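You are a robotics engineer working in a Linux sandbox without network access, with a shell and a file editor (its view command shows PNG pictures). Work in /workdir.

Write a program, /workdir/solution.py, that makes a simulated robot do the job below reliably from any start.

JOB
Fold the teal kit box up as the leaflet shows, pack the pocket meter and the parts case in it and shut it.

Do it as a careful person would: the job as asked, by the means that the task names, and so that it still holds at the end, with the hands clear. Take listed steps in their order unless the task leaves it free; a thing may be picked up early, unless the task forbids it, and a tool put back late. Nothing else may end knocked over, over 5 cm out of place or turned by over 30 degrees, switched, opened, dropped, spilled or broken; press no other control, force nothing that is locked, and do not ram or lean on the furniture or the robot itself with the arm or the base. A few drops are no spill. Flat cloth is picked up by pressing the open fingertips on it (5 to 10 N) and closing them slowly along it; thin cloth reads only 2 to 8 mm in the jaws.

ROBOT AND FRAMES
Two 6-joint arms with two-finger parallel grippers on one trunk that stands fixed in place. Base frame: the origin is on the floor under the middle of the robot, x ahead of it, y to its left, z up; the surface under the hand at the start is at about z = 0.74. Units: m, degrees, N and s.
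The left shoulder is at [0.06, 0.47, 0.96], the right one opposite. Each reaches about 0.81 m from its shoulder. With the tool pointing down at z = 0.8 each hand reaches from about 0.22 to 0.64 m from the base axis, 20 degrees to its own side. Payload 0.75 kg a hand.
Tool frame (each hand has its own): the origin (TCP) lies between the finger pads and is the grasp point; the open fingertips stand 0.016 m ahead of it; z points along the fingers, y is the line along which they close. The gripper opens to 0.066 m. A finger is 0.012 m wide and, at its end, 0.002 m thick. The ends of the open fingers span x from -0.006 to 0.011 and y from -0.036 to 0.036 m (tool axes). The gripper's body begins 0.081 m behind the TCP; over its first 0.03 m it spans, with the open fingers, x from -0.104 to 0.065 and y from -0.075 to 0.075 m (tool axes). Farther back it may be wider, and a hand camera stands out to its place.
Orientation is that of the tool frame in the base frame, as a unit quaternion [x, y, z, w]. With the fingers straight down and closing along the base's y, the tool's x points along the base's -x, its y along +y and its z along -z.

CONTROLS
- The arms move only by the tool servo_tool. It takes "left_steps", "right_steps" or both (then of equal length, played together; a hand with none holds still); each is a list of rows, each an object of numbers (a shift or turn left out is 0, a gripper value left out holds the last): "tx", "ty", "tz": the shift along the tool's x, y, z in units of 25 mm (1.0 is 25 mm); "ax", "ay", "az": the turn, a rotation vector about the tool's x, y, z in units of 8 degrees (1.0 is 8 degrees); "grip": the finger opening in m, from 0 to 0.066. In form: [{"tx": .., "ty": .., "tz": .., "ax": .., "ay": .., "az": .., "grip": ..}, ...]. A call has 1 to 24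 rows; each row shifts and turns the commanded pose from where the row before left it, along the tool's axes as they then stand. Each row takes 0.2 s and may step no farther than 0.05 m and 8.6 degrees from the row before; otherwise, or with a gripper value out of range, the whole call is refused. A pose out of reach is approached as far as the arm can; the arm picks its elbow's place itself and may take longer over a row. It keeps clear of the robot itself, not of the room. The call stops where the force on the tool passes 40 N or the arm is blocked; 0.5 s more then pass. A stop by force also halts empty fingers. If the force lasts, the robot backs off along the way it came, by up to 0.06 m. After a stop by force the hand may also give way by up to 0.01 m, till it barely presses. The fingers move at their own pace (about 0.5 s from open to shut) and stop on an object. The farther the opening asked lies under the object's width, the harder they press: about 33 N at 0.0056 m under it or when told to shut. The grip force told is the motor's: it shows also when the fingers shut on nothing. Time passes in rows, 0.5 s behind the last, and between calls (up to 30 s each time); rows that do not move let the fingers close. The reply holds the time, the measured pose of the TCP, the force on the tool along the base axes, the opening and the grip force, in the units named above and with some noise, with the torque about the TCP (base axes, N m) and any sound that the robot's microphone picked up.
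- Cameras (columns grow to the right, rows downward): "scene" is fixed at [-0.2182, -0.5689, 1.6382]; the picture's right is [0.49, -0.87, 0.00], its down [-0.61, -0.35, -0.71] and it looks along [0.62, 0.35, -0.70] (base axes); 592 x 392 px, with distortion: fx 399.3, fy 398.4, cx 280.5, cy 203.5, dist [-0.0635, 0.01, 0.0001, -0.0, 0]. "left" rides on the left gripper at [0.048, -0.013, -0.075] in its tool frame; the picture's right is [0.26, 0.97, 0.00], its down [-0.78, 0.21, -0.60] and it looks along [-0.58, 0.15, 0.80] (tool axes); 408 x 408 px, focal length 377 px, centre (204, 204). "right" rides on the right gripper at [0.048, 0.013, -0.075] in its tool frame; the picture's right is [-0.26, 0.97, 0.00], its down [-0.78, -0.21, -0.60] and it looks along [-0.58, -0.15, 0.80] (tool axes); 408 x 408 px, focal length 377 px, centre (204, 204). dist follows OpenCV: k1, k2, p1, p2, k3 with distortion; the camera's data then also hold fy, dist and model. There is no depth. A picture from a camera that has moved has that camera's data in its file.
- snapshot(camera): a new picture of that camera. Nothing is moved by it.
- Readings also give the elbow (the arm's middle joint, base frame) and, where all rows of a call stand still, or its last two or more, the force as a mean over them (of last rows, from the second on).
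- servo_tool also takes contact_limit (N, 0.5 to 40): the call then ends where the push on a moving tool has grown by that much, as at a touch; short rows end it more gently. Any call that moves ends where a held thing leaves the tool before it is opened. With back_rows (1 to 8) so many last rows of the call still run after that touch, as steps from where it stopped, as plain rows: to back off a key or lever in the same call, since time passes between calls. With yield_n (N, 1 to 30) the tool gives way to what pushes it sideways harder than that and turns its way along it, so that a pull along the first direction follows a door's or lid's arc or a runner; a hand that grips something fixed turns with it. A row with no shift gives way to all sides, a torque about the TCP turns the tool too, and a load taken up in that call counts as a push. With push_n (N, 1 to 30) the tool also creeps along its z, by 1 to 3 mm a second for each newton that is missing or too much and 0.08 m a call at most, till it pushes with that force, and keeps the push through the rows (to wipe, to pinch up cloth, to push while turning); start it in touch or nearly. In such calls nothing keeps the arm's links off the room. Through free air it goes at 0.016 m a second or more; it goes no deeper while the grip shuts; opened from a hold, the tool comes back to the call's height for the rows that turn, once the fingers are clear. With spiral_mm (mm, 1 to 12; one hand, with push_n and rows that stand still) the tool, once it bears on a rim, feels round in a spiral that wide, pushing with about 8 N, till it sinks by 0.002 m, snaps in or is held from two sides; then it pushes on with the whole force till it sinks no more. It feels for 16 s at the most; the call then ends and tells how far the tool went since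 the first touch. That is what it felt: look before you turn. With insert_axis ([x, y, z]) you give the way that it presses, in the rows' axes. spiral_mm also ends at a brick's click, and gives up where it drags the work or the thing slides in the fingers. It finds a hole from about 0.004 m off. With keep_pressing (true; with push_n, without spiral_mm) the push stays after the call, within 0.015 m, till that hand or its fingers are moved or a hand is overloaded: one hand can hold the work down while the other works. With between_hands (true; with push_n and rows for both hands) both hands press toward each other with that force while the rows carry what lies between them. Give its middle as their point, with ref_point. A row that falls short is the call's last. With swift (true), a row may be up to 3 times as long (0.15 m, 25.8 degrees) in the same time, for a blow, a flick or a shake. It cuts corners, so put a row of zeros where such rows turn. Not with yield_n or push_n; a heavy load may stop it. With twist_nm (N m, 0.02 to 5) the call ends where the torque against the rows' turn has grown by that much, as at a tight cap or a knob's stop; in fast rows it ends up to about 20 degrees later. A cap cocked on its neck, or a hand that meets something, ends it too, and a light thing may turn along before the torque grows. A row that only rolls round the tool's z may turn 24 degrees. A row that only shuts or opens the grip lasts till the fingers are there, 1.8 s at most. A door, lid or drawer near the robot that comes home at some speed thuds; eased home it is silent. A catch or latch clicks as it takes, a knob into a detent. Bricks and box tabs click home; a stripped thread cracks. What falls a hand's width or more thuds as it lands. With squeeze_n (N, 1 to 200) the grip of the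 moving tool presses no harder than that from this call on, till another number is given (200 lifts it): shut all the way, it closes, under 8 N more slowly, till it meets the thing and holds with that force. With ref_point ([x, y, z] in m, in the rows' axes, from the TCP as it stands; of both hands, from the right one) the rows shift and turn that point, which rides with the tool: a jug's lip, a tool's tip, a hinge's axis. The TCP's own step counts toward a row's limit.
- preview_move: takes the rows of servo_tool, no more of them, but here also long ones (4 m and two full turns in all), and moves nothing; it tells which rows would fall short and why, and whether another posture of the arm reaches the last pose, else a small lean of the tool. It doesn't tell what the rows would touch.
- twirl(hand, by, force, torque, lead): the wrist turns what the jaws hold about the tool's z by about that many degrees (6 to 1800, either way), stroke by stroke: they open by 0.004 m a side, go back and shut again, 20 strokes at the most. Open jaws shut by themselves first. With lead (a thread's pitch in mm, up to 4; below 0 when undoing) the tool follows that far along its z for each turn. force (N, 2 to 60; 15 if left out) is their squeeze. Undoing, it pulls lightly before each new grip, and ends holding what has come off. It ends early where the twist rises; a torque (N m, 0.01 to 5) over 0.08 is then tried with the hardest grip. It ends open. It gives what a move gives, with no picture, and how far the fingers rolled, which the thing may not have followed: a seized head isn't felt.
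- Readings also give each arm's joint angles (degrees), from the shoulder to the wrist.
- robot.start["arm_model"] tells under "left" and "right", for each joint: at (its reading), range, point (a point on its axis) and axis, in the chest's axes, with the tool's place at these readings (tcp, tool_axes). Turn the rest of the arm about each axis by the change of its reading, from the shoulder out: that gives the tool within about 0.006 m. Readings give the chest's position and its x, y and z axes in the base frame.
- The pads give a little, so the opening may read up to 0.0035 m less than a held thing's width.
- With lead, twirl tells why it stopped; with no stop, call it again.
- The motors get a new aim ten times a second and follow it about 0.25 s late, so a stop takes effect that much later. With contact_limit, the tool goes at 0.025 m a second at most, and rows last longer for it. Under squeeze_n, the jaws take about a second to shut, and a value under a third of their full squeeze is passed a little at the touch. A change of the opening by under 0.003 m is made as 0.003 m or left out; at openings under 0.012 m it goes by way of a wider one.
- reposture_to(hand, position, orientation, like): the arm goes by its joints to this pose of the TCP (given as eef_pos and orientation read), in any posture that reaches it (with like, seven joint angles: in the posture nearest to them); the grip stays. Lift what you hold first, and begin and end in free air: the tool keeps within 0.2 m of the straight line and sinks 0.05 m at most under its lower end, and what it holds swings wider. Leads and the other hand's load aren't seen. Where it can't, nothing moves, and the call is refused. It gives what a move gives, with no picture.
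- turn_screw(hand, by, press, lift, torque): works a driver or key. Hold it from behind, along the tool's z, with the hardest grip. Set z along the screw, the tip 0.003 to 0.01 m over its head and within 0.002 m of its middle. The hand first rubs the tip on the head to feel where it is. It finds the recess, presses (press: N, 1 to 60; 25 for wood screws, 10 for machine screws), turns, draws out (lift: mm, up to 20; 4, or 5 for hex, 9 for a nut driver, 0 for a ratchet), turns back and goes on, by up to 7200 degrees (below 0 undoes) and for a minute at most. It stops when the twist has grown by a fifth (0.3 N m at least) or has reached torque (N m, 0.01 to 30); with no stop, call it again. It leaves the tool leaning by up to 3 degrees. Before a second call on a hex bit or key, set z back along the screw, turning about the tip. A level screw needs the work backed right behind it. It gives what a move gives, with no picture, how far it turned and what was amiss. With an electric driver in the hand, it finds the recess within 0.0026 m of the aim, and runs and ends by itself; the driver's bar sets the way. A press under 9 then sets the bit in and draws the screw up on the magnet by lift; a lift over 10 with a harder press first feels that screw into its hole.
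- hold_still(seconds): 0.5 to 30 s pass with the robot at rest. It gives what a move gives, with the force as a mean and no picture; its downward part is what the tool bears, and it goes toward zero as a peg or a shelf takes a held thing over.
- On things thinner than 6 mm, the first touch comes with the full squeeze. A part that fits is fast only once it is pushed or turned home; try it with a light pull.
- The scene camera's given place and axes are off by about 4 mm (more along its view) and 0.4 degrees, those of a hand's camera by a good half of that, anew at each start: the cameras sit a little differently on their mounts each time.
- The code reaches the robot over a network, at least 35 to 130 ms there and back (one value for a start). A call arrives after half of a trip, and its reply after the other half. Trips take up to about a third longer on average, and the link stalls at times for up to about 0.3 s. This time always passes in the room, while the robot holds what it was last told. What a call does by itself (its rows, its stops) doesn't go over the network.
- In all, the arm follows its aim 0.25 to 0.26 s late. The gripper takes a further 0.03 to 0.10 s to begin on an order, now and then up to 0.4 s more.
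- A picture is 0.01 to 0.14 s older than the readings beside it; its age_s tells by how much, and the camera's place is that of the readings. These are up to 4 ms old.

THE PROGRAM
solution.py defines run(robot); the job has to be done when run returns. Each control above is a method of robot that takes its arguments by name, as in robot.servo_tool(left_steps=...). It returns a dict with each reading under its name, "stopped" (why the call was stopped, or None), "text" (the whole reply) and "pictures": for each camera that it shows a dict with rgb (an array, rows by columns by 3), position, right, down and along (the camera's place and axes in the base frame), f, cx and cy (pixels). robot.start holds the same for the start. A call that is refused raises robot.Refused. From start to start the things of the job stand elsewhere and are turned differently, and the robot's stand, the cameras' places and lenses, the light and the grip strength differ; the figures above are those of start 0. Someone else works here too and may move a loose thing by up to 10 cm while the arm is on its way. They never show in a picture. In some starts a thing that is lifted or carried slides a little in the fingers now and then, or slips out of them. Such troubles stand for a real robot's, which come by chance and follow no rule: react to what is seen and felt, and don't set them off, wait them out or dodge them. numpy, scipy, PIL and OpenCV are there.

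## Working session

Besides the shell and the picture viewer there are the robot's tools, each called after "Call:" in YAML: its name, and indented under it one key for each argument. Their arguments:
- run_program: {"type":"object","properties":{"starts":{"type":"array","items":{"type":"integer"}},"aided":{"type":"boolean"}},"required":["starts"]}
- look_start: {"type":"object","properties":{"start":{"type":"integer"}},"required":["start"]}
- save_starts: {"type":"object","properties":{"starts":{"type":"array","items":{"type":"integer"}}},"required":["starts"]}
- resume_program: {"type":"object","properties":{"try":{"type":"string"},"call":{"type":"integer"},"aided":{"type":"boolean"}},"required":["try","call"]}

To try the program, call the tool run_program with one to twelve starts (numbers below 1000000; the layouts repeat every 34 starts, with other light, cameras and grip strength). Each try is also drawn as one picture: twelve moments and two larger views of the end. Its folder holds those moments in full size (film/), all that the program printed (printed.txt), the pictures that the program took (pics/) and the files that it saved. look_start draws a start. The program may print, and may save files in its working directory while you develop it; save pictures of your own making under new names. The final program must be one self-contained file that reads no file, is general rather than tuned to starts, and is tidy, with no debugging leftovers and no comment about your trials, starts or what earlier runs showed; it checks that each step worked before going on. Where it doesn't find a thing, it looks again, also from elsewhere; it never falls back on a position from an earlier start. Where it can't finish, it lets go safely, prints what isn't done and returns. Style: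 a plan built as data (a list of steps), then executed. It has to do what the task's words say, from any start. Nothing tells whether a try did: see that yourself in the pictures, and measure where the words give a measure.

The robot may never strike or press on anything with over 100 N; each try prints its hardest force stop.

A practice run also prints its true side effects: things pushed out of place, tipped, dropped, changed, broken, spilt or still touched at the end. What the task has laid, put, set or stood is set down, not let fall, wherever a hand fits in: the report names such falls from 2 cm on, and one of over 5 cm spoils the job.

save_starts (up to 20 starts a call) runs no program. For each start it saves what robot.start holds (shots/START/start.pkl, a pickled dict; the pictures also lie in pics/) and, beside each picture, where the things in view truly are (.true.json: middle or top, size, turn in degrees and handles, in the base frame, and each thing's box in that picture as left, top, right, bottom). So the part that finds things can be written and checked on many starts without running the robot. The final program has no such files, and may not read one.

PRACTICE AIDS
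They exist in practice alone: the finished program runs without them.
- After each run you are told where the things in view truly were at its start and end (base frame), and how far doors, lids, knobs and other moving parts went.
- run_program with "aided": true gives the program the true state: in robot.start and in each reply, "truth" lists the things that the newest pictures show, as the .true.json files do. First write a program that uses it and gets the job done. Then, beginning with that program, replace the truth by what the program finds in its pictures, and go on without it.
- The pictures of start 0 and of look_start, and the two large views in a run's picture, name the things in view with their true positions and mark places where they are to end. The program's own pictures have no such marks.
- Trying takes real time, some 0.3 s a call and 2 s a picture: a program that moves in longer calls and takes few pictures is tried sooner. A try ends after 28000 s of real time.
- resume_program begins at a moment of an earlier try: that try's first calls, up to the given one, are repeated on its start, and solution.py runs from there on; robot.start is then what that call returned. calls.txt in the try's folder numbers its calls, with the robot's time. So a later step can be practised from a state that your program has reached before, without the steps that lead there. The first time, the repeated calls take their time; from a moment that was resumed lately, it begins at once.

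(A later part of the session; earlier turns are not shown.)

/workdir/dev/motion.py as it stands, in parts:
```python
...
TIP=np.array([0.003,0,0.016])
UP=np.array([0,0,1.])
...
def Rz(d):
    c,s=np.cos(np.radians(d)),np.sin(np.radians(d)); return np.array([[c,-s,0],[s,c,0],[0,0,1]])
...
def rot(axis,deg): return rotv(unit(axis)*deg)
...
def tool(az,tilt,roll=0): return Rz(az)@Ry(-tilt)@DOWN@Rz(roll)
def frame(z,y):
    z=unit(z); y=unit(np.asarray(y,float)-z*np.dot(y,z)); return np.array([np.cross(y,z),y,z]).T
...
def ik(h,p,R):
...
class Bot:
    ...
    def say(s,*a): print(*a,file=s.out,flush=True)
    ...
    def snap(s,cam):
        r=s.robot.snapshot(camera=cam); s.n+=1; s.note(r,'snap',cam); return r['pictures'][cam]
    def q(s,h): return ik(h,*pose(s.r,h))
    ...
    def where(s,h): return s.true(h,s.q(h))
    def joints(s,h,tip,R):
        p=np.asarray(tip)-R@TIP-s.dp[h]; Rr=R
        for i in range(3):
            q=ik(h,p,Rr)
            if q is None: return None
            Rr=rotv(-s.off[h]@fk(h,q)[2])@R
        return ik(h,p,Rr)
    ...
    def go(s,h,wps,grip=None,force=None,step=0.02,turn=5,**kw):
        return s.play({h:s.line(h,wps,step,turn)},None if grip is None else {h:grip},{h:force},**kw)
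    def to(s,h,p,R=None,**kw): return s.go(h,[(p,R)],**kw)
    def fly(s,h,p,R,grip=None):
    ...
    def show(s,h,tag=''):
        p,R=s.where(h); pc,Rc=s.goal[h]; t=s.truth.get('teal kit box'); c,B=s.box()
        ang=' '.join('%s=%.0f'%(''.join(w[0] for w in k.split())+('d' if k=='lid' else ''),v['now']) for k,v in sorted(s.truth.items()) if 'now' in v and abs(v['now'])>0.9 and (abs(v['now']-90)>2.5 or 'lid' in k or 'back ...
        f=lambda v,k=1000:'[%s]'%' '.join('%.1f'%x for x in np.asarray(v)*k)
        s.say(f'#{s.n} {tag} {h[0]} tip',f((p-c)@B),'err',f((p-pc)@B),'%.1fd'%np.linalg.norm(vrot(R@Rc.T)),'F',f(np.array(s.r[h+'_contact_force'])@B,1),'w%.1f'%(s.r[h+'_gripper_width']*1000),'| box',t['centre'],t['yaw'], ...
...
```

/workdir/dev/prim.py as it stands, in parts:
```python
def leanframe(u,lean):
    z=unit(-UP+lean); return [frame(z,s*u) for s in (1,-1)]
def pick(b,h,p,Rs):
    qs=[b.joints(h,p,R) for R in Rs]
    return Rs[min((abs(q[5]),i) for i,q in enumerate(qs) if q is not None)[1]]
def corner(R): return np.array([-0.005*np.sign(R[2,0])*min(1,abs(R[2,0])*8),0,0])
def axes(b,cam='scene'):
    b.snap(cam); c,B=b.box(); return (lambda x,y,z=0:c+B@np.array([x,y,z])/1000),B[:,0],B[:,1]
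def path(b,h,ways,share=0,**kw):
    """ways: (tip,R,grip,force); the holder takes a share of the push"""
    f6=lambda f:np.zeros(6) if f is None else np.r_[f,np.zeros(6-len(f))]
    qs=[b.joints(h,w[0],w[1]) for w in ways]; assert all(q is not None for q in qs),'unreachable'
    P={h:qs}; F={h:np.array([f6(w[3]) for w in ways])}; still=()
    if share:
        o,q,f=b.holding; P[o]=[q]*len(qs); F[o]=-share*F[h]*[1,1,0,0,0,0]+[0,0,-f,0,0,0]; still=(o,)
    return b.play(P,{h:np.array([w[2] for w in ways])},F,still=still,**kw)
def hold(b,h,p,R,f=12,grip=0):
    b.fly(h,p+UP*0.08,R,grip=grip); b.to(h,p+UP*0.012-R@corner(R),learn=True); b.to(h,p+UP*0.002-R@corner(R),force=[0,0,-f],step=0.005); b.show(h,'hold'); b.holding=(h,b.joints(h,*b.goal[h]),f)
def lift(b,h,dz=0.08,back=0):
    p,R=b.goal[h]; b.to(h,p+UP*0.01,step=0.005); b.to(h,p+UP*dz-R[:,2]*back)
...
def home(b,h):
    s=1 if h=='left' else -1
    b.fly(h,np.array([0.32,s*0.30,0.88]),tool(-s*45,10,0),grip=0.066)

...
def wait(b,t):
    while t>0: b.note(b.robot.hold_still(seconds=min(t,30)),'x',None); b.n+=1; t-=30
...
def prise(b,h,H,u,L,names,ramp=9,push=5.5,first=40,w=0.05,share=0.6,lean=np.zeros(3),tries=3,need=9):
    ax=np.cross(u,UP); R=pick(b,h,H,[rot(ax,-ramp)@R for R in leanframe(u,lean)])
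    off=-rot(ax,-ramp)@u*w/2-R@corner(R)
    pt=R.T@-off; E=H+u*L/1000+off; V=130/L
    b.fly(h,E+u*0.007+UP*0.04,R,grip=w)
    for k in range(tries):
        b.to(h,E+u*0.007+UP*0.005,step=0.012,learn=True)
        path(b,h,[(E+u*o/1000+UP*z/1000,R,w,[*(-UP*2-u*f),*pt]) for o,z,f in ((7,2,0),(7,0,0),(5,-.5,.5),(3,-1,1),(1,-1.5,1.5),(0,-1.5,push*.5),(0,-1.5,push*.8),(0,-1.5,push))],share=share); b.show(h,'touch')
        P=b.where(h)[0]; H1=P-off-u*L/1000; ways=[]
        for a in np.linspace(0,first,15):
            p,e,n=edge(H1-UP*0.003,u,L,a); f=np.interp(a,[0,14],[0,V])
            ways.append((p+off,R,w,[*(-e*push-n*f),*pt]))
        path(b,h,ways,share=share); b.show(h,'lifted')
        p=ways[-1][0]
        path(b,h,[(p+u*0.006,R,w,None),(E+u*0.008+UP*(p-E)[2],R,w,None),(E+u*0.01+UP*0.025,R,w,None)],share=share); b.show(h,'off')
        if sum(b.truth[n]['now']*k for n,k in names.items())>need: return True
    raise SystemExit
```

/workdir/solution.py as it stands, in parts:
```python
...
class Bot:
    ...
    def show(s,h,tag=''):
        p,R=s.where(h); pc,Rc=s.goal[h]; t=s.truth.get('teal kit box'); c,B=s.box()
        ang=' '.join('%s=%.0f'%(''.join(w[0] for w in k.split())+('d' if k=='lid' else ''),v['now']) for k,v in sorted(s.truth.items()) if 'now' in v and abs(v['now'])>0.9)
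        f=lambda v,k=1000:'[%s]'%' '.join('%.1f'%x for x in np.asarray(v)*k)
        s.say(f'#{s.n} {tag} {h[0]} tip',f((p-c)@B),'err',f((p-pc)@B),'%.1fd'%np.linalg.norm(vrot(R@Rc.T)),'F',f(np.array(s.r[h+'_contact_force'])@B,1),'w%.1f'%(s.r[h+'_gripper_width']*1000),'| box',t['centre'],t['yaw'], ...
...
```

Call:
resume_program:
  try: "047_start0"
  call: 214
  aided: true

```text
start 0: the program ran to its end; ended at 522 s after 34 calls; force stops 0; side effects: kit box lid is still touched; kit box right back ear is still touched; picture: runs/048_start0/film.png
truly, at the start (base frame, m): teal kit box middle [0.414, -0.004, 0.742], turned 169.0 degrees; pocket meter middle [0.435, 0.295, 0.748], turned 27.0 degrees; teal kit box inside top [0.413, -0.005, 0.743], turned 169.0 degrees; parts case middle [0.573, -0.283, 0.748], turned -154.0 degrees; teal kit box right front ear middle [0.326, 0.128, 0.742], turned to 0.0 degrees (shut 90.0, open 0.0); teal kit box wall top middle [0.44, 0.133, 0.742], turned to 0.0 degrees (shut 90.0, open 0.0); teal kit box inner wall middle [0.445, 0.16, 0.742], turned to 0.0 degrees (shut 90.0, open 0.0); teal kit box front wall middle [0.434, 0.106, 0.742], turned to 0.0 degrees (shut 90.0, open 0.0); teal kit box right side middle [0.304, 0.017, 0.742], turned to -0.0 degrees (shut 90.0, open 0.0); teal kit box left front ear middle [0.544, 0.086, 0.742], turned to 0.0 degrees (shut 90.0, open 0.0); teal kit box right back ear middle [0.284, -0.092, 0.742], turned to -0.0 degrees (shut 90.0, open 0.0); teal kit box left side middle [0.523, -0.025, 0.742], turned to -0.0 degrees (shut 90.0, open 0.0); parts holder middle [0.58, -0.86, 0.75], turned -90.0 degrees; teal kit box back wall middle [0.393, -0.113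, 0.742], turned to -0.1 degrees (shut 90.0, open 0.0); orange pulley middle [0.351, 0.475, 0.762], turned 180.0 degrees; box leaflet middle [0.68, 0.042, 0.873], turned -101.0 degrees
truly, at the end (base frame, m): teal kit box middle [0.358, 0.084, 0.741], turned 175.0 degrees; pocket meter middle [0.521, 0.368, 0.748], turned -1.0 degrees; teal kit box inside top [0.358, 0.083, 0.743], turned 175.0 degrees; parts case middle [0.573, -0.283, 0.748], turned -154.0 degrees; teal kit box back wall middle [0.349, -0.027, 0.741], turned to 0.1 degrees (shut 90.0, open 0.0); teal kit box left lid wing middle [0.441, -0.144, 0.742], turned to -0.0 degrees (shut 90.0, open 0.0); teal kit box lid middle [0.341, -0.132, 0.742], turned to -0.1 degrees (shut 90.0, open 0.0); teal kit box left back ear middle [0.41, -0.004, 0.766], turned to 89.3 degrees (shut 90.0, open 0.0); teal kit box right back ear middle [0.293, 0.008, 0.765], turned to 94.2 degrees (shut 90.0, open 0.0); teal kit box right lid wing middle [0.24, -0.127, 0.742], turned to 0.3 degrees (shut 90.0, open 0.0); teal kit box lid flap middle [0.332, -0.233, 0.742], turned to 0.2 degrees (shut 90.0, open 0.0); teal kit box left side middle [0.444, 0.077, 0.766], turned to 90.1 degrees (shut 90.0, open 0.0); teal kit box right side middle [0.272, 0.091, 0.766], turned to 91.6 degrees (shut 90.0, open 0.0); teal kit box inner wall middle [0.364, 0.164, 0.767], turned to 90.5 degrees (shut 90.0, open 0.0); teal kit box wall top middle [0.365, 0.168, 0.791], turned to 88.7 degrees (shut 90.0, open 0.0); teal kit box front wall middle [0.365, 0.171, 0.766], turned to 89.4 degrees (shut 90.0, open 0.0)
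truly, parts that move: teal kit box right front ear turns from 90 (shut) to 0 (open) degrees: 0 at the start, 0 to 90.1 on the way, 89.6 at the end; teal kit box wall top turns from 90 (shut) to 0 (open) degrees: 0 at the start, 0 to 88.8 on the way, 88.7 at the end; teal kit box inner wall turns from 90 (shut) to 0 (open) degrees: 0 at the start, 0 to 99.7 on the way, 90.5 at the end; teal kit box front wall turns from 90 (shut) to 0 (open) degrees: 0 at the start, 0 to 90.5 on the way, 89.4 at the end; teal kit box right side turns from 90 (shut) to 0 (open) degrees: -0 at the start, -0 to 91.7 on the way, 91.6 at the end; teal kit box left front ear turns from 90 (shut) to 0 (open) degrees: 0 at the start, 0 to 90.1 on the way, 89.6 at the end; teal kit box right back ear turns from 90 (shut) to 0 (open) degrees: -0 at the start, -0 to 96.5 on the way, 94.2 at the end; teal kit box left side turns from 90 (shut) to 0 (open) degrees: -0 at the start, -0 to 90.2 on the way, 90.1 at the end
```

```bash
cd /workdir && sed -i "s/for k,v in sorted(s.truth.items()) if 'now' in v and abs(v\['now'\])>0.9)/for k,v in sorted(s.truth.items()) if 'now' in v and abs(v['now'])>0.9 and (abs(v['now']-90)>2.5 or 'lid' in k or 'back wall' in k))/" dev/motion.py; ./o | sed -E 's/(fw|iw|lbe|lfe|ls|rbe|rfe|rs|wt)=(88|89|90|91) ?//g'
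```

```text
== /workdir/runs/048_start0
#221 hold l tip [-0.1 19.1 4.2] err [-1.5 1.3 0.9] 0.5d F [-3.3 4.5 14.4] w65.9 | [0.374, -0.004] -179.0 0 
#224 hold r tip [-1.5 -196.1 3.8] err [-3.0 -1.3 0.5] 0.7d F [-3.9 -3.0 17.1] w65.1 | [0.374, -0.003] -179.0 0 
#225 dragged l tip [-4.7 26.6 5.2] err [-2.5 3.7 0.9] 1.3d F [9.2 -14.7 0.8] w65.9 | [0.361, 0.083] -179.0 0 
#225 dragged r tip [-8.4 -189.5 3.1] err [-2.5 -0.8 -1.2] 0.2d F [-6.9 -12.6 9.2] w65.9 | [0.361, 0.083] -179.0 0 
#234 hold l tip [-17.6 -174.1 11.4] err [0.8 1.4 5.8] 0.2d F [-4.8 11.5 33.3] w0.0 | [0.359, 0.084] -179.0 0 rbe=92 rs=92 
#238 touch r tip [98.2 -237.3 5.6] err [-4.2 -0.1 3.1] 1.4d F [13.1 2.8 0.9] w50.3 | [0.359, 0.085] -180.0 0 rbe=96 rs=92 
#239 lifted r tip [79.1 -226.9 28.6] err [-21.5 6.6 -3.3] 3.7d F [18.5 15.7 -5.6] w49.5 | [0.358, 0.086] 177.0 0 rbe=94 rs=92 
#240 off r tip [125.9 -231.8 29.5] err [0.3 0.0 0.6] 0.1d F [-21.1 -14.5 1.8] w49.5 | [0.358, 0.086] 177.0 0 rbe=95 rs=92 
#242 touch r tip [102.8 -226.0 5.8] err [-12.8 6.5 3.4] 2.1d F [2.1 1.6 1.8] w49.5 | [0.358, 0.086] 177.0 0 rbe=95 rs=92 
#243 lifted r tip [73.9 -217.5 29.7] err [-21.9 6.6 -2.5] 3.4d F [7.4 7.0 -7.1] w49.5 | [0.358, 0.085] 176.0 0 rbe=94 rs=92 
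#244 off r tip [130.7 -227.6 28.8] err [1.1 1.0 -0.1] 0.1d F [-19.5 -15.4 2.0] w49.5 | [0.358, 0.085] 176.0 0 rbe=95 rs=92 
#246 touch r tip [106.2 -222.8 5.8] err [-13.5 6.6 3.4] 2.0d F [3.5 1.7 -0.2] w49.5 | [0.358, 0.085] 176.0 0 rbe=94 rs=92 
#247 lifted r tip [77.5 -214.8 28.8] err [-21.6 6.3 -3.4] 3.5d F [18.2 15.8 -5.8] w49.5 | [0.358, 0.084] 175.0 0 rbe=94 rs=92 
#248 off r tip [134.7 -224.6 31.0] err [1.2 0.7 2.1] 0.3d F [-20.2 -16.4 2.8] w49.5 | [0.358, 0.084] 175.0 0 rbe=94 rs=92 
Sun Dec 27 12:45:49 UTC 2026
```

```bash
cd /workdir && cat >> dev/prim.py <<'E'
def lidpose(W,X,Y,bw,l=0,f=0,d=15,x=0):
    D=lambda a:np.array([-np.cos(np.radians(a)),np.sin(np.radians(a))])
    p=np.array([-86.5,1.5])+49.1*D(bw)+163.1*D(bw+l)+d*D(bw+l+f); z=-D(bw+l+f); n=D(bw+l+f+90)
    return W(x,*p),Y*z[0]+UP*z[1],Y*n[0]+UP*n[1]
def wingpose(W,X,Y,s,bw,ph,r=25,back=42,l=0):
    p,z,n=lidpose(W,X,Y,bw,l,0,-back,s*82); d=s*X*np.cos(np.radians(ph))+n*np.sin(np.radians(ph))
    return p+d*r/1000,z,np.cross(z,d)
E
cat > /tmp/t.py <<'E'
import sys; sys.path.insert(0,'/workdir/dev')
exec(open('/workdir/dev/motion.py').read()); exec(open('/workdir/dev/prim.py').read())
X,Y=np.eye(3)[:2]
for c in ([0.36,0,0.74],):
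  W=lambda x,y,z=0:np.array(c)+np.array([x,y,z])/1000
  def J(p,z,n,s):
    R=frame(z,s*n); q=ik('right',p-R@TIP,R); return None if q is None else q.round()
  for s in (1,-1):
    print('flap',s)
    for a in ((12,0,0),(20,0,0),(50,0,0),(90,0,0),(90,20,0),(40,0,40),(20,0,90),(5,0,120),(5,0,140)): print(a,J(*lidpose(W,X,Y,*a),s))
  for w in (1,-1):
   for s in (1,-1):
    print('wing',w,s,*[J(*wingpose(W,X,Y,w,53,ph),s) for ph in (0,70,140)])
E
python3 /tmp/t.py
```

```text
flap 1
(12, 0, 0) [ -9.  45. 125.  79.  80. -80.]
(20, 0, 0) [ -6.  33. 129.  78.  73. -72.]
(50, 0, 0) [ 18.   3. 123.  50.  52. -13.]
(90, 0, 0) [52. 27. 66.  0. 87. 52.]
(90, 20, 0) None
(40, 0, 40) [ 31.   6. 113.  10.  56.  25.]
(20, 0, 90) [ 41.  22. 107. -16.  66.  50.]
(5, 0, 120) [ 45.  36. 101. -25.  71.  59.]
(5, 0, 140) [ 50.  49.  88. -32.  91.  64.]
flap -1
(12, 0, 0) [-10.  45. 126.  79.  80.  99.]
(20, 0, 0) [ -6.  33. 131.  78.  73. 107.]
(50, 0, 0) [ 18.   2. 124.  51.  52. 167.]
(90, 0, 0) [  52.   26.   67.    0.   86. -128.]
(90, 20, 0) None
(40, 0, 40) [  31.    5.  114.   10.   56. -154.]
(20, 0, 90) [  42.   21.  108.  -16.   66. -130.]
(5, 0, 120) [  46.   35.  102.  -25.   71. -120.]
(5, 0, 140) [  51.   49.   89.  -31.   90. -115.]
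wing 1 1 [ 21.  24.  98.  45.  53. 174.] [ 23.  22.  99.  44.  52. 107.] [ 24.  18. 106.  46.  50.  35.]
wing 1 -1 [20. 25. 96. 45. 54. -6.] [ 24.  22.  98.  44.  52. -72.] [  25.   18.  106.   46.   49. -144.]
wing -1 1 [ 38.  -4. 140.  58.  34.  -9.] [ 39.  -3. 135.  54.  36.  67.] [ 35.   1. 132.  54.  38. 134.]
wing -1 -1 [ 38.  -5. 141.  58.  34. 172.] [  40.   -3.  134.   53.   36. -111.] [ 35.   1. 130.  53.  38. -45.]
```

```bash
cd /workdir && ./res 047 214; cat >> dev/prim.py <<'E'
def best(b,h,poses):
    def cost(s):
        qs=[b.joints(h,p,frame(z,s*n)) for p,z,n in poses]
        return 999 if any(q is None for q in qs) or np.abs(np.diff([q[5] for q in qs])).max()>90 else max(abs(q[5]) for q in qs)
    s=min((1,-1),key=cost); return [(p,frame(z,s*n)) for p,z,n in poses]
def twist(b,h,poses,k,dwell,tag,w=0.05,out=0.05):
    P=best(b,h,poses); t,R=P[0]
    b.fly(h,t-R[:,2]*out,R,grip=w); b.to(h,t,learn=True); b.show(h,tag+' astride')
    path(b,h,[(t,R,0.0,None)]*4); b.show(h,'gripped')
    path(b,h,[(*p,0.0,None) for p in P[1:k]]); b.show(h,'turned')
    wait(b,dwell); b.show(h,'dwelt')
    path(b,h,[(*p,0.0,None) for p in P[k:]]); t,R=P[-1]
    path(b,h,[(t-R[:,2]*z,R,0.03,None) for z in (0,0,0,.01,.025,.04,.055)]); b.snap('scene'); b.show(h,'out')
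E
cat > dev/exp.py <<'E'
def body(b):
    b.to('right',b.goal['right'][0]+[0,-0.12,0]); lift(b,'left',0.05); W,X,Y=axes(b); h='right'
    hold(b,'left',W(0,10),tool(-90,12,180),12,0.066); W,X,Y=axes(b)
    prise(b,h,W(0,-86.5),-Y,252.6,{'back wall':1,'lid':.8},push=3,first=40); W,X,Y=axes(b)
    a0=b.truth['back wall']['now']+b.truth['lid']['now']
    up=np.linspace(a0,91,16); down=np.linspace(91,53,8)[1:]
    twist(b,h,[lidpose(W,X,Y,a) for a in np.r_[up,down]],len(up),10,'lid',w=0.066)
    for s in (1,-1):
        W,X,Y=axes(b); a0=b.truth['back wall']['now']+b.truth['lid']['now']*.8
        up=np.linspace(0,120,18); down=np.linspace(120,72,8)[1:]
        twist(b,h,[wingpose(W,X,Y,s,a0,a,31) for a in np.r_[up,down]],len(up),5,'wing',out=0.07)
    W,X,Y=axes(b); a0=b.truth['back wall']['now']+b.truth['lid']['now']*.8
    up=[(a0+(5-a0)*min(1,1.3*t),0,138*t) for t in np.linspace(0,1,24)]; down=[(5+25*t,0,138-53*t) for t in np.linspace(0,1,9)[1:]]
    twist(b,h,[lidpose(W,X,Y,*a) for a in up+down],len(up),10,'flap',w=0.066)
    b.snap(h); b.show('left')
E
./mk
```

```text
/workdir/runs/047_start0 463.7 servo
```

Call:
resume_program:
  try: "047_start0"
  call: 214
  aided: true

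```text
start 0: the program ran to its end; ended at 507 s after 22 calls; force stops 0; side effects: kit box is still touched; picture: runs/049_start0/film.png
truly, at the start (base frame, m): teal kit box middle [0.414, -0.004, 0.742], turned 169.0 degrees; pocket meter middle [0.435, 0.295, 0.748], turned 27.0 degrees; teal kit box inside top [0.413, -0.005, 0.743], turned 169.0 degrees; parts case middle [0.573, -0.283, 0.748], turned -154.0 degrees; teal kit box right front ear middle [0.326, 0.128, 0.742], turned to 0.0 degrees (shut 90.0, open 0.0); teal kit box wall top middle [0.44, 0.133, 0.742], turned to 0.0 degrees (shut 90.0, open 0.0); teal kit box inner wall middle [0.445, 0.16, 0.742], turned to 0.0 degrees (shut 90.0, open 0.0); teal kit box front wall middle [0.434, 0.106, 0.742], turned to 0.0 degrees (shut 90.0, open 0.0); teal kit box right side middle [0.304, 0.017, 0.742], turned to -0.0 degrees (shut 90.0, open 0.0); teal kit box left front ear middle [0.544, 0.086, 0.742], turned to 0.0 degrees (shut 90.0, open 0.0); teal kit box right back ear middle [0.284, -0.092, 0.742], turned to -0.0 degrees (shut 90.0, open 0.0); teal kit box left side middle [0.523, -0.025, 0.742], turned to -0.0 degrees (shut 90.0, open 0.0); parts holder middle [0.58, -0.86, 0.75], turned -90.0 degrees; teal kit box back wall middle [0.393, -0.113, 0.742], turned to -0.1 degrees (shut 90.0, open 0.0); orange pulley middle [0.351, 0.475, 0.762], turned 180.0 degrees; box leaflet middle [0.68, 0.042, 0.873], turned -101.0 degrees
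truly, at the end (base frame, m): teal kit box middle [0.373, -0.002, 0.741], turned -179.0 degrees; teal kit box inside top [0.373, -0.003, 0.743], turned -179.0 degrees; parts case middle [0.573, -0.283, 0.748], turned -154.0 degrees; teal kit box lid flap middle [0.378, -0.319, 0.765], turned to 0.9 degrees (shut 90.0, open 0.0); teal kit box inner wall middle [0.372, 0.078, 0.767], turned to 90.5 degrees (shut 90.0, open 0.0); teal kit box front wall middle [0.372, 0.085, 0.766], turned to 89.4 degrees (shut 90.0, open 0.0); teal kit box wall top middle [0.372, 0.082, 0.791], turned to 88.6 degrees (shut 90.0, open 0.0); teal kit box right side middle [0.286, -0.003, 0.766], turned to 89.5 degrees (shut 90.0, open 0.0); teal kit box left side middle [0.459, 0.0, 0.766], turned to 90.1 degrees (shut 90.0, open 0.0); teal kit box right back ear middle [0.315, -0.086, 0.766], turned to 90.0 degrees (shut 90.0, open 0.0); teal kit box left back ear middle [0.433, -0.084, 0.766], turned to 89.4 degrees (shut 90.0, open 0.0); teal kit box lid middle [0.376, -0.218, 0.753], turned to 2.7 degrees (shut 90.0, open 0.0); teal kit box back wall middle [0.375, -0.113, 0.743], turned to 3.6 degrees (shut 90.0, open 0.0); teal kit box left lid wing middle [0.477, -0.22, 0.754], turned to 0.9 degrees (shut 90.0, open 0.0); teal kit box right lid wing middle [0.275, -0.223, 0.754], turned to 0.4 degrees (shut 90.0, open 0.0); box leaflet middle [0.68, 0.042, 0.873], turned -101.0 degrees
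truly, parts that move: teal kit box right front ear turns from 90 (shut) to 0 (open) degrees: 0 at the start, 0 to 90.1 on the way, 89.6 at the end; teal kit box wall top turns from 90 (shut) to 0 (open) degrees: 0 at the start, 0 to 88.7 on the way, 88.6 at the end; teal kit box inner wall turns from 90 (shut) to 0 (open) degrees: 0 at the start, 0 to 90.6 on the way, 90.5 at the end; teal kit box front wall turns from 90 (shut) to 0 (open) degrees: 0 at the start, 0 to 90.1 on the way, 89.4 at the end; teal kit box right side turns from 90 (shut) to 0 (open) degrees: -0 at the start, -0 to 89.5 on the way, 89.5 at the end; teal kit box left front ear turns from 90 (shut) to 0 (open) degrees: 0 at the start, 0 to 89.7 on the way, 89.6 at the end; teal kit box right back ear turns from 90 (shut) to 0 (open) degrees: -0 at the start, -0 to 90 on the way, 90 at the end; teal kit box left side turns from 90 (shut) to 0 (open) degrees: -0 at the start, -0 to 90.2 on the way, 90.1 at the end
```

```bash
cd /workdir && ./o; ./mont -c 3 'pics/*scene.png' >/dev/null; ls runs/049_start0/pics | tail -12 | tr '\n' ' '
```

```text
== /workdir/runs/049_start0
#222 hold l tip [-1.7 8.2 2.6] err [-1.6 3.1 -0.4] 0.8d F [-1.4 1.1 19.8] w65.5 | [0.373, -0.002] -179.0 0 
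#226 touch r tip [1.4 -311.1 6.2] err [1.4 3.3 3.8] 0.6d F [-2.4 -4.0 3.0] w50.3 | [0.373, -0.002] -179.0 0 
#227 lifted r tip [0.1 -248.0 166.2] err [-1.4 5.0 0.3] 1.0d F [0.3 -1.1 -9.5] w49.9 | [0.373, -0.002] -179.0 0 
#228 off r tip [-0.9 -324.2 28.6] err [-0.9 0.2 -0.3] 0.3d F [3.0 1.3 6.2] w49.9 | [0.373, -0.002] -179.0 0 
#230 touch r tip [0.9 -310.9 5.5] err [0.9 3.5 3.1] 0.8d F [-0.2 -2.2 3.9] w49.9 | [0.373, -0.002] -179.0 0 
#231 lifted r tip [-0.3 -249.4 165.4] err [-1.1 3.4 0.2] 0.4d F [0.3 -2.5 -9.9] w49.9 | [0.373, -0.002] -179.0 0 bw=24 ld=21 lf=2
#232 off r tip [-1.3 -323.5 30.7] err [-1.3 0.9 1.8] 0.3d F [3.6 2.3 5.5] w49.9 | [0.373, -0.002] -179.0 0 bw=3 ld=2
#234 touch r tip [0.7 -309.6 5.7] err [0.7 4.8 3.3] 0.8d F [-5.3 -2.2 2.8] w49.9 | [0.373, -0.002] -179.0 0 ld=1
#235 lifted r tip [-0.7 -247.9 165.2] err [-1.4 3.6 -0.2] 0.5d F [-0.5 -2.9 -10.5] w49.9 | [0.373, -0.002] -179.0 0 bw=25 ld=20 lf=2
#236 off r tip [-0.4 -323.8 30.4] err [-0.4 0.6 1.5] 0.8d F [3.4 2.3 5.4] w49.9 | [0.373, -0.002] -179.0 0 bw=4 ld=3
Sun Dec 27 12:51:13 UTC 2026
259_scene.json 259_scene.png 264_scene.json 264_scene.png 
```

```bash
cd /workdir && ./res 049 222; cat > dev/exp.py <<'E'
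def body(b):
    h='right'; W,X,Y=axes(b); u=-Y; ax=np.cross(u,UP)
    for ramp,w,H in ((9,0.05,W(0,-350)),(9,0.05,W(0,-330)),(4,0.05,W(0,-350)),(20,0.05,W(0,-350)),(9,0.05,W(100,-330))):
        R=pick(b,h,H,[rot(ax,-ramp)@R for R in leanframe(u,0*u)])
        off=-rot(ax,-ramp)@u*w/2-R@corner(R); pt=R.T@-off; E=H+off
        b.fly(h,E+UP*0.03,R,grip=w); b.to(h,E+UP*0.007,step=0.012,learn=True); o=[]
        for z,f in ((2,2),(0,2),(-1.5,2),(-2,4),(-3,6),(-3,10),(-3,14),(-1,6),(0,2),(0,0),(1,0),(2,0)):
            path(b,h,[(E+UP*z/1000,R,w,[*(-UP*f),*pt])]); p,Q=b.where(h)
            o.append('%.1f'%((p+Q@pt)[2]*1000-740))
        b.say(ramp,(H*1000).round(),' '.join(o))
        b.to(h,E+UP*0.02)
E
./mk
```

```text
/workdir/runs/049_start0 476.4 servo
```

Call:
resume_program:
  try: "049_start0"
  call: 222
  aided: true

```text
start 0: the program ran to its end; ended at 546 s after 80 calls; force stops 6, the hardest at 46 N; side effects: kit box is still touched; picture: runs/050_start0/film.png
truly, at the start (base frame, m): teal kit box middle [0.414, -0.004, 0.742], turned 169.0 degrees; pocket meter middle [0.435, 0.295, 0.748], turned 27.0 degrees; teal kit box inside top [0.413, -0.005, 0.743], turned 169.0 degrees; parts case middle [0.573, -0.283, 0.748], turned -154.0 degrees; teal kit box right front ear middle [0.326, 0.128, 0.742], turned to 0.0 degrees (shut 90.0, open 0.0); teal kit box wall top middle [0.44, 0.133, 0.742], turned to 0.0 degrees (shut 90.0, open 0.0); teal kit box inner wall middle [0.445, 0.16, 0.742], turned to 0.0 degrees (shut 90.0, open 0.0); teal kit box front wall middle [0.434, 0.106, 0.742], turned to 0.0 degrees (shut 90.0, open 0.0); teal kit box right side middle [0.304, 0.017, 0.742], turned to -0.0 degrees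 (shut 90.0, open 0.0); teal kit box left front ear middle [0.544, 0.086, 0.742], turned to 0.0 degrees (shut 90.0, open 0.0); teal kit box right back ear middle [0.284, -0.092, 0.742], turned to -0.0 degrees (shut 90.0, open 0.0); teal kit box left side middle [0.523, -0.025, 0.742], turned to -0.0 degrees (shut 90.0, open 0.0); parts holder middle [0.58, -0.86, 0.75], turned -90.0 degrees; teal kit box back wall middle [0.393, -0.113, 0.742], turned to -0.1 degrees (shut 90.0, open 0.0); orange pulley middle [0.351, 0.475, 0.762], turned 180.0 degrees; box leaflet middle [0.68, 0.042, 0.873], turned -101.0 degrees
truly, at the end (base frame, m): teal kit box middle [0.376, -0.002, 0.741], turned -179.0 degrees; teal kit box inside top [0.376, -0.004, 0.743], turned -179.0 degrees; parts case middle [0.573, -0.283, 0.748], turned -154.0 degrees; teal kit box inner wall middle [0.375, 0.077, 0.767], turned to 90.5 degrees (shut 90.0, open 0.0); teal kit box front wall middle [0.375, 0.085, 0.766], turned to 89.4 degrees (shut 90.0, open 0.0); teal kit box wall top middle [0.375, 0.081, 0.791], turned to 88.6 degrees (shut 90.0, open 0.0); teal kit box right side middle [0.289, -0.003, 0.766], turned to 89.5 degrees (shut 90.0, open 0.0); teal kit box left side middle [0.463, -0.001, 0.766], turned to 90.1 degrees (shut 90.0, open 0.0); teal kit box left lid wing middle [0.48, -0.221, 0.742], turned to 0.1 degrees (shut 90.0, open 0.0); teal kit box lid flap middle [0.381, -0.321, 0.742], turned to -0.0 degrees (shut 90.0, open 0.0); teal kit box right back ear middle [0.318, -0.086, 0.766], turned to 89.9 degrees (shut 90.0, open 0.0); teal kit box left back ear middle [0.436, -0.085, 0.766], turned to 89.4 degrees (shut 90.0, open 0.0); teal kit box back wall middle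 [0.378, -0.114, 0.741], turned to 0.0 degrees (shut 90.0, open 0.0); teal kit box lid middle [0.379, -0.22, 0.742], turned to 0.0 degrees (shut 90.0, open 0.0); teal kit box right lid wing middle [0.278, -0.224, 0.742], turned to 0.3 degrees (shut 90.0, open 0.0); box leaflet middle [0.68, 0.042, 0.873], turned -101.0 degrees
truly, parts that move: teal kit box right front ear turns from 90 (shut) to 0 (open) degrees: 0 at the start, 0 to 90.1 on the way, 89.6 at the end; teal kit box wall top turns from 90 (shut) to 0 (open) degrees: 0 at the start, 0 to 88.7 on the way, 88.6 at the end; teal kit box inner wall turns from 90 (shut) to 0 (open) degrees: 0 at the start, 0 to 90.6 on the way, 90.5 at the end; teal kit box front wall turns from 90 (shut) to 0 (open) degrees: 0 at the start, 0 to 90.1 on the way, 89.4 at the end; teal kit box right side turns from 90 (shut) to 0 (open) degrees: -0 at the start, -0 to 89.5 on the way, 89.5 at the end; teal kit box left front ear turns from 90 (shut) to 0 (open) degrees: 0 at the start, 0 to 89.7 on the way, 89.6 at the end; teal kit box right back ear turns from 90 (shut) to 0 (open) degrees: -0 at the start, -0 to 90 on the way, 89.9 at the end; teal kit box left side turns from 90 (shut) to 0 (open) degrees: -0 at the start, -0 to 90.2 on the way, 90.1 at the end
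```

```bash
cd /workdir && ./o
```

```text
== /workdir/runs/050_start0
   >> ['stopped in row 1 (right hand): the force on the tool passed its limit at 40 N
9 [ 379. -352.  740.] 1.2 1.2 1.1 1.1 1.1 1.1 1.1 1.2 1.2 1.2 1.1 1.3
   >> ['stopped in row 1 (right hand): the force on the tool passed its limit at 46 N
   >> ['stopped in row 1 (right hand): the force on the tool passed its limit at 40 N
9 [ 379. -332.  740.] 3.8 3.6 3.5 3.5 3.5 3.6 3.6 3.4 3.4 3.4 3.5 3.4
   >> ['stopped in row 1 (right hand): the force on the tool passed its limit at 40 N
4 [ 379. -352.  740.] 1.3 1.2 1.1 1.1 1.0 1.0 1.1 1.1 1.0 1.0 1.0 1.2
   >> ['stopped in row 1 (right hand): the force on the tool passed its limit at 40 N
   >> ['stopped in row 1 (right hand): the force on the tool passed its limit at 45 N
20 [ 379. -352.  740.] 1.9 1.7 1.7 1.7 1.7 1.9 1.8 1.8 1.6 1.8 1.8 1.7
9 [ 479. -330.  740.] 1.0 0.9 0.9 0.8 0.7 0.7 0.7 0.9 0.8 0.8 0.8 1.7
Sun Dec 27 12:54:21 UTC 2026
```

```bash
cd /workdir && python3 - <<'E'
import re
s=open('dev/prim.py').read()
old=s[s.index("        path(b,h,[(E+u*o/1000+UP*z/1000,R,w,[*(-UP*2-u*f),*pt]) for o,z,f in ((7,2,0)"):s.index("        P=b.where(h)[0]; H1=P-off-u*L/1000; ways=[]")]
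s=s.replace(old,'''        path(b,h,[(E+u*0.007+UP*z/1000,R,w,[*(-UP*2),*pt]) for z in (2,0,-2,-3)],share=share)
        p,Q=b.where(h); z0=(p+Q@pt)[2]-H[2]
        path(b,h,[(E+u*o/1000+UP*(z0-0.0005),R,w,[*(-UP*1.5-u*f),*pt]) for o,f in ((7,0),(5,.5),(3,1),(1,2),(-1,3),(-2,4),(-2,5))],share=share); b.show(h,'touch %.1f'%(z0*1000))
''')
s+='''
def scoop(b,h,W,X,Y,a1=22,w=0.04):
    """lower finger under the flap, then up until the hand lies along the lid"""
    D=lambda a:np.array([-np.cos(np.radians(a)),np.sin(np.radians(a))]); out=[]
    for r,a,el in ((266,0,45),(257,0,45),(248,0,45),(240,0,45),(240,3,42),(238,7,38),(235,12,33),(231,17,28),(227,a1,a1+3)):
        n=D(el+90); p=np.array([-86.5,2.0])+r*D(a)+n*w*500; z=-D(el)
        out.append((W(0,*p),Y*z[0]+UP*z[1],Y*n[0]+UP*n[1]))
    return out
'''
open('dev/prim.py','w').write(s)
E
./res 049 222; cat > dev/exp.py <<'E'
def body(b):
    h='right'; b.holding=('left',b.joints('left',*b.goal['left']),12); W,X,Y=axes(b)
    prise(b,h,W(0,-86.5),-Y,252.6,{'back wall':1,'lid':.8},push=2.5,first=42,need=3); W,X,Y=axes(b)
    S=scoop(b,h,W,X,Y); up=np.linspace(22,91,15); down=np.linspace(91,53,8)[1:]
    P=best(b,h,S+[lidpose(W,X,Y,a) for a in np.r_[up,down]]); k=len(S); t,R=P[0]
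    b.fly(h,t+UP*0.04,R,grip=0.04); b.to(h,t,learn=True); b.show(h,'beside')
    b.go(h,P[1:k],step=0.008); b.show(h,'scooped')
    path(b,h,[(*p,0.0,None) for p in [P[k]]*3+P[k:k+len(up)]]); b.show(h,'upright'); wait(b,10)
    path(b,h,[(*p,0.0,None) for p in P[k+len(up):]]); t,R=P[-1]
    path(b,h,[(t-R[:,2]*z,R,0.04,None) for z in (0,0,0,.01,.025,.04,.055)]); b.snap('scene'); b.show(h,'out')
    for s in (1,-1):
        W,X,Y=axes(b); a0=b.truth['back wall']['now']+b.truth['lid']['now']*.8
        up=np.linspace(0,120,18); down=np.linspace(120,72,8)[1:]
        twist(b,h,[wingpose(W,X,Y,s,a0,a,31) for a in np.r_[up,down]],len(up),5,'wing',out=0.07)
    W,X,Y=axes(b); a0=b.truth['back wall']['now']+b.truth['lid']['now']*.8
    up=[(a0+(5-a0)*min(1,1.3*t),0,138*t) for t in np.linspace(0,1,24)]; down=[(5+25*t,0,138-53*t) for t in np.linspace(0,1,9)[1:]]
    twist(b,h,[lidpose(W,X,Y,*a) for a in up+down],len(up),10,'flap',w=0.066)
    b.snap(h); b.show('left')
E
./mk
```

```text
/workdir/runs/049_start0 476.4 servo
```

Call:
resume_program:
  try: "049_start0"
  call: 222
  aided: true

```text
start 0: the program ran to its end; ended at 581 s after 44 calls; force stops 0; side effects: kit box is still touched; picture: runs/051_start0/film.png
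truly, at the start (base frame, m): teal kit box middle [0.414, -0.004, 0.742], turned 169.0 degrees; pocket meter middle [0.435, 0.295, 0.748], turned 27.0 degrees; teal kit box inside top [0.413, -0.005, 0.743], turned 169.0 degrees; parts case middle [0.573, -0.283, 0.748], turned -154.0 degrees; teal kit box right front ear middle [0.326, 0.128, 0.742], turned to 0.0 degrees (shut 90.0, open 0.0); teal kit box wall top middle [0.44, 0.133, 0.742], turned to 0.0 degrees (shut 90.0, open 0.0); teal kit box inner wall middle [0.445, 0.16, 0.742], turned to 0.0 degrees (shut 90.0, open 0.0); teal kit box front wall middle [0.434, 0.106, 0.742], turned to 0.0 degrees (shut 90.0, open 0.0); teal kit box right side middle [0.304, 0.017, 0.742], turned to -0.0 degrees (shut 90.0, open 0.0); teal kit box left front ear middle [0.544, 0.086, 0.742], turned to 0.0 degrees (shut 90.0, open 0.0); teal kit box right back ear middle [0.284, -0.092, 0.742], turned to -0.0 degrees (shut 90.0, open 0.0); teal kit box left side middle [0.523, -0.025, 0.742], turned to -0.0 degrees (shut 90.0, open 0.0); parts holder middle [0.58, -0.86, 0.75], turned -90.0 degrees; teal kit box back wall middle [0.393, -0.113, 0.742], turned to -0.1 degrees (shut 90.0, open 0.0); orange pulley middle [0.351, 0.475, 0.762], turned 180.0 degrees; box leaflet middle [0.68, 0.042, 0.873], turned -101.0 degrees
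truly, at the end (base frame, m): teal kit box middle [0.373, -0.002, 0.741], turned -179.0 degrees; teal kit box inside top [0.373, -0.004, 0.743], turned -179.0 degrees; parts case middle [0.573, -0.283, 0.748], turned -154.0 degrees; teal kit box inner wall middle [0.373, 0.078, 0.767], turned to 90.6 degrees (shut 90.0, open 0.0); teal kit box wall top middle [0.373, 0.082, 0.791], turned to 88.6 degrees (shut 90.0, open 0.0); teal kit box right side middle [0.287, -0.003, 0.766], turned to 89.4 degrees (shut 90.0, open 0.0); teal kit box left side middle [0.46, -0.001, 0.766], turned to 90.1 degrees (shut 90.0, open 0.0); teal kit box right back ear middle [0.315, -0.086, 0.766], turned to 89.9 degrees (shut 90.0, open 0.0); teal kit box left back ear middle [0.433, -0.085, 0.766], turned to 89.4 degrees (shut 90.0, open 0.0); teal kit box back wall middle [0.375, -0.113, 0.744], turned to 6.5 degrees (shut 90.0, open 0.0); teal kit box lid flap middle [0.376, -0.294, 0.805], turned to 81.9 degrees (shut 90.0, open 0.0); teal kit box lid middle [0.376, -0.216, 0.766], turned to 7.0 degrees (shut 90.0, open 0.0); teal kit box left lid wing middle [0.465, -0.215, 0.784], turned to 66.9 degrees (shut 90.0, open 0.0); teal kit box right lid wing middle [0.287, -0.216, 0.784], turned to 68.3 degrees (shut 90.0, open 0.0); box leaflet middle [0.68, 0.042, 0.873], turned -101.0 degrees
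truly, parts that move: teal kit box right front ear turns from 90 (shut) to 0 (open) degrees: 0 at the start, 0 to 89.6 on the way, 89.6 at the end; teal kit box wall top turns from 90 (shut) to 0 (open) degrees: 0 at the start, 0 to 88.7 on the way, 88.6 at the end; teal kit box inner wall turns from 90 (shut) to 0 (open) degrees: 0 at the start, 0 to 90.6 on the way, 90.6 at the end; teal kit box front wall turns from 90 (shut) to 0 (open) degrees: 0 at the start, 0 to 0 on the way, 0 at the end; teal kit box right side turns from 90 (shut) to 0 (open) degrees: -0 at the start, -0 to 89.5 on the way, 89.4 at the end; teal kit box left front ear turns from 90 (shut) to 0 (open) degrees: 0 at the start, 0 to 0 on the way, 0 at the end; teal kit box right back ear turns from 90 (shut) to 0 (open) degrees: -0 at the start, -0 to 90 on the way, 89.9 at the end; teal kit box left side turns from 90 (shut) to 0 (open) degrees: -0 at the start, -0 to 90.2 on the way, 90.1 at the end
```

```bash
cd /workdir && ./o
```

```text
== /workdir/runs/051_start0
#227 touch 1.2 r tip [1.2 -310.5 5.1] err [1.2 1.9 0.5] 0.6d F [4.7 -6.8 4.2] w51.1 | [0.373, -0.002] -179.0 0 
#228 lifted r tip [-0.1 -243.3 172.1] err [-1.3 3.3 0.6] 0.5d F [-1.0 -1.2 -9.2] w49.9 | [0.373, -0.002] -179.0 0 ld=4
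#229 off r tip [0.5 -324.6 29.5] err [0.5 -0.2 0.6] 0.2d F [3.0 2.5 5.6] w49.9 | [0.373, -0.002] -179.0 0 ld=4
#232 beside r tip [1.8 -338.9 18.6] err [1.8 -0.6 2.4] 0.4d F [-14.9 -1.6 16.0] w39.0 | [0.373, -0.002] -179.0 0 ld=4
#233 scooped r tip [-0.3 -288.8 104.1] err [-0.3 -0.2 -1.1] 0.2d F [10.9 -2.5 -10.9] w39.8 | [0.373, -0.002] -179.0 0 bw=8 ld=17
#234 upright r tip [3.5 -86.6 229.8] err [3.5 -4.0 1.1] 0.7d F [-11.1 -16.7 -4.1] w2.0 | [0.373, -0.002] -179.0 0 bw=64 ld=33 lf=-5
#238 out r tip [-0.9 -255.9 226.8] err [-0.8 0.5 -0.1] 0.3d F [-0.4 0.9 -10.5] w39.8 | [0.373, -0.002] -179.0 0 bw=28 ld=15
#241 wing astride r tip [112.9 -217.8 110.0] err [-0.1 0.2 0.5] 0.2d F [-15.5 -3.4 3.4] w49.9 | [0.373, -0.002] -179.0 0 bw=28 ld=15
#242 gripped r tip [113.3 -217.5 109.7] err [0.3 0.6 0.2] 0.3d F [-0.7 0.0 0.9] w2.0 | [0.373, -0.002] -179.0 0 bw=30 ld=11
#243 turned r tip [60.7 -201.2 129.8] err [-1.3 0.9 -0.5] 1.8d F [16.0 5.1 -7.1] w2.0 | [0.374, -0.002] -178.0 0 bw=28 llw=116 ld=11 lf=-5
#244 dwelt r tip [59.8 -201.8 129.7] err [-2.2 0.3 -0.6] 1.2d F [13.0 5.1 -7.5] w2.0 | [0.374, -0.002] -178.0 0 bw=29 llw=116 ld=10 lf=-6
#247 out r tip [91.6 -242.2 167.2] err [0.0 -0.3 -0.0] 0.3d F [-0.6 1.1 -7.4] w29.6 | [0.373, -0.002] -179.0 0 bw=28 llw=67 ld=11 lf=-1
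#250 wing astride r tip [-113.5 -223.1 104.0] err [-0.5 -0.9 -0.2] 0.1d F [-8.5 -3.6 6.1] w49.9 | [0.373, -0.002] -179.0 0 bw=23 llw=67 ld=10 lf=-1
#251 gripped r tip [-112.9 -222.3 102.9] err [0.1 -0.1 -1.4] 0.2d F [-2.5 0.0 -0.4] w2.0 | [0.373, -0.002] -179.0 0 bw=26 llw=67 ld=12 lf=-1
#252 turned r tip [-71.9 -208.2 123.3] err [-4.4 -1.3 -2.3] 2.5d F [-15.2 -8.0 4.6] w2.0 | [0.374, -0.001] -179.0 0 bw=34 llw=67 ld=2 lf=-27 rlw=117
#253 dwelt r tip [-71.2 -207.9 124.0] err [-2.6 -0.9 -1.6] 1.5d F [-9.5 -5.9 3.9] w2.0 | [0.375, -0.001] -179.0 0 bw=36 llw=67 ld=-2 lf=-26 rlw=119
#256 out r tip [-94.2 -248.6 160.9] err [-0.6 0.5 -0.1] 0.3d F [-1.8 1.7 -10.7] w30.0 | [0.375, -0.001] -179.0 0 bw=27 llw=67 ld=4 lf=-12 rlw=68
#259 flap astride r tip [-0.9 -283.1 115.5] err [-0.9 -0.5 -0.7] 0.2d F [3.9 -1.2 4.9] w65.9 | [0.375, -0.001] -179.0 0 bw=27 llw=67 ld=4 lf=-12 rlw=68
#260 gripped r tip [-1.1 -282.2 115.5] err [-1.1 0.4 -0.8] 0.3d F [-1.9 0.7 -0.7] w2.0 | [0.375, -0.001] -179.0 0 bw=25 llw=67 ld=5 lf=-12 rlw=68
#261 turned r tip [2.4 -280.8 31.0] err [1.3 4.1 1.9] 1.4d F [-8.0 -8.4 5.6] w2.0 | [0.374, -0.002] -179.0 0 llw=67 ld=4 lf=-12 rlw=68
#262 dwelt r tip [2.7 -281.4 30.1] err [1.7 4.5 1.1] 1.3d F [-5.1 -5.9 4.1] w2.0 | [0.374, -0.001] -179.0 0 llw=67 ld=4 lf=-12 rlw=68
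#265 out r tip [1.2 -237.6 172.2] err [-0.8 2.1 1.2] 0.7d F [0.3 -1.4 -8.5] w29.6 | [0.373, -0.002] -179.0 0 bw=6 llw=67 ld=7 lf=-12 rlw=68
#266  l tip [-1.5 8.5 2.6] err [-1.4 3.4 -0.4] 1.0d F [1.0 0.3 10.2] w65.9 | [0.373, -0.002] -179.0 0 bw=6 llw=67 ld=7 lf=82 rlw=68
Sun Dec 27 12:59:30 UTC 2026
```

```bash
cd /workdir && python3 - <<'E'
s=open('dev/prim.py').read()
s=s.replace("def wingpose(W,X,Y,s,bw,ph,r=25,back=42,l=0):","def wingpose(W,X,Y,s,bw,ph,r=25,back=42,l=0,lean=0):").replace("    return p+d*r/1000,z,np.cross(z,d)","    return p+d*r/1000,z*np.cos(np.radians(lean))-d*np.sin(np.radians(lean)),np.cross(z,d)")
s+='''
def put(b,h,name,g,u):
    b.snap('scene'); t=b.truth[name]; c=np.array(t['centre']); c[2]=t['foot_top_z'][0]
    v=Rz(t['yaw'])[:,0]; R=pick(b,h,c,leanframe(v,0*v))
    b.fly(h,c+UP*0.07,R,grip=0.066); b.to(h,c+UP*0.004,learn=True); b.show(h,'at '+name)
    path(b,h,[(c+UP*0.004,R,0.046,None)]*4); b.show(h,'gripped')
    b.to(h,c+UP*0.13); R=pick(b,h,g,leanframe(u,0*u))
    b.fly(h,g+UP*0.12,R); b.to(h,g+UP*0.01,learn=True); b.to(h,g+UP*0.003,step=0.004); b.show(h,'down')
    path(b,h,[(g+UP*0.003,R,0.058,None)]*3); b.to(h,g+UP*0.12)
'''
open('dev/prim.py','w').write(s)
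E
./res 051 238; cat > dev/exp.py <<'E'
def body(b):
    h='right'; b.holding=('left',b.joints('left',*b.goal['left']),12)
    for s in (1,-1):
        W,X,Y=axes(b); a,l=b.truth['back wall']['now'],b.truth['lid']['now']
        up=np.linspace(0,152,22); down=np.linspace(152,95,8)[1:]
        twist(b,h,[wingpose(W,X,Y,s,a,p,30,37,l,20) for p in np.r_[up,down]],len(up),15,'wing',out=0.07)
    W,X,Y=axes(b); a0=b.truth['back wall']['now']+b.truth['lid']['now']*.8
    up=[(a0+(5-a0)*min(1,1.3*t),0,138*t) for t in np.linspace(0,1,24)]; down=[(5+25*t,0,138-53*t) for t in np.linspace(0,1,9)[1:]]
    twist(b,h,[lidpose(W,X,Y,*a) for a in up+down],len(up),10,'flap',w=0.066)
    b.snap(h); lift(b,'left',0.12); home(b,'right'); W,X,Y=axes(b)
    put(b,'left','pocket meter',W(0,28,3),Y); home(b,'left')
    put(b,'right','parts case',W(0,-39,3),Y); b.snap('right'); axes(b); b.show('right')
E
./mk
```

```text
/workdir/runs/051_start0 517.0 snap
```

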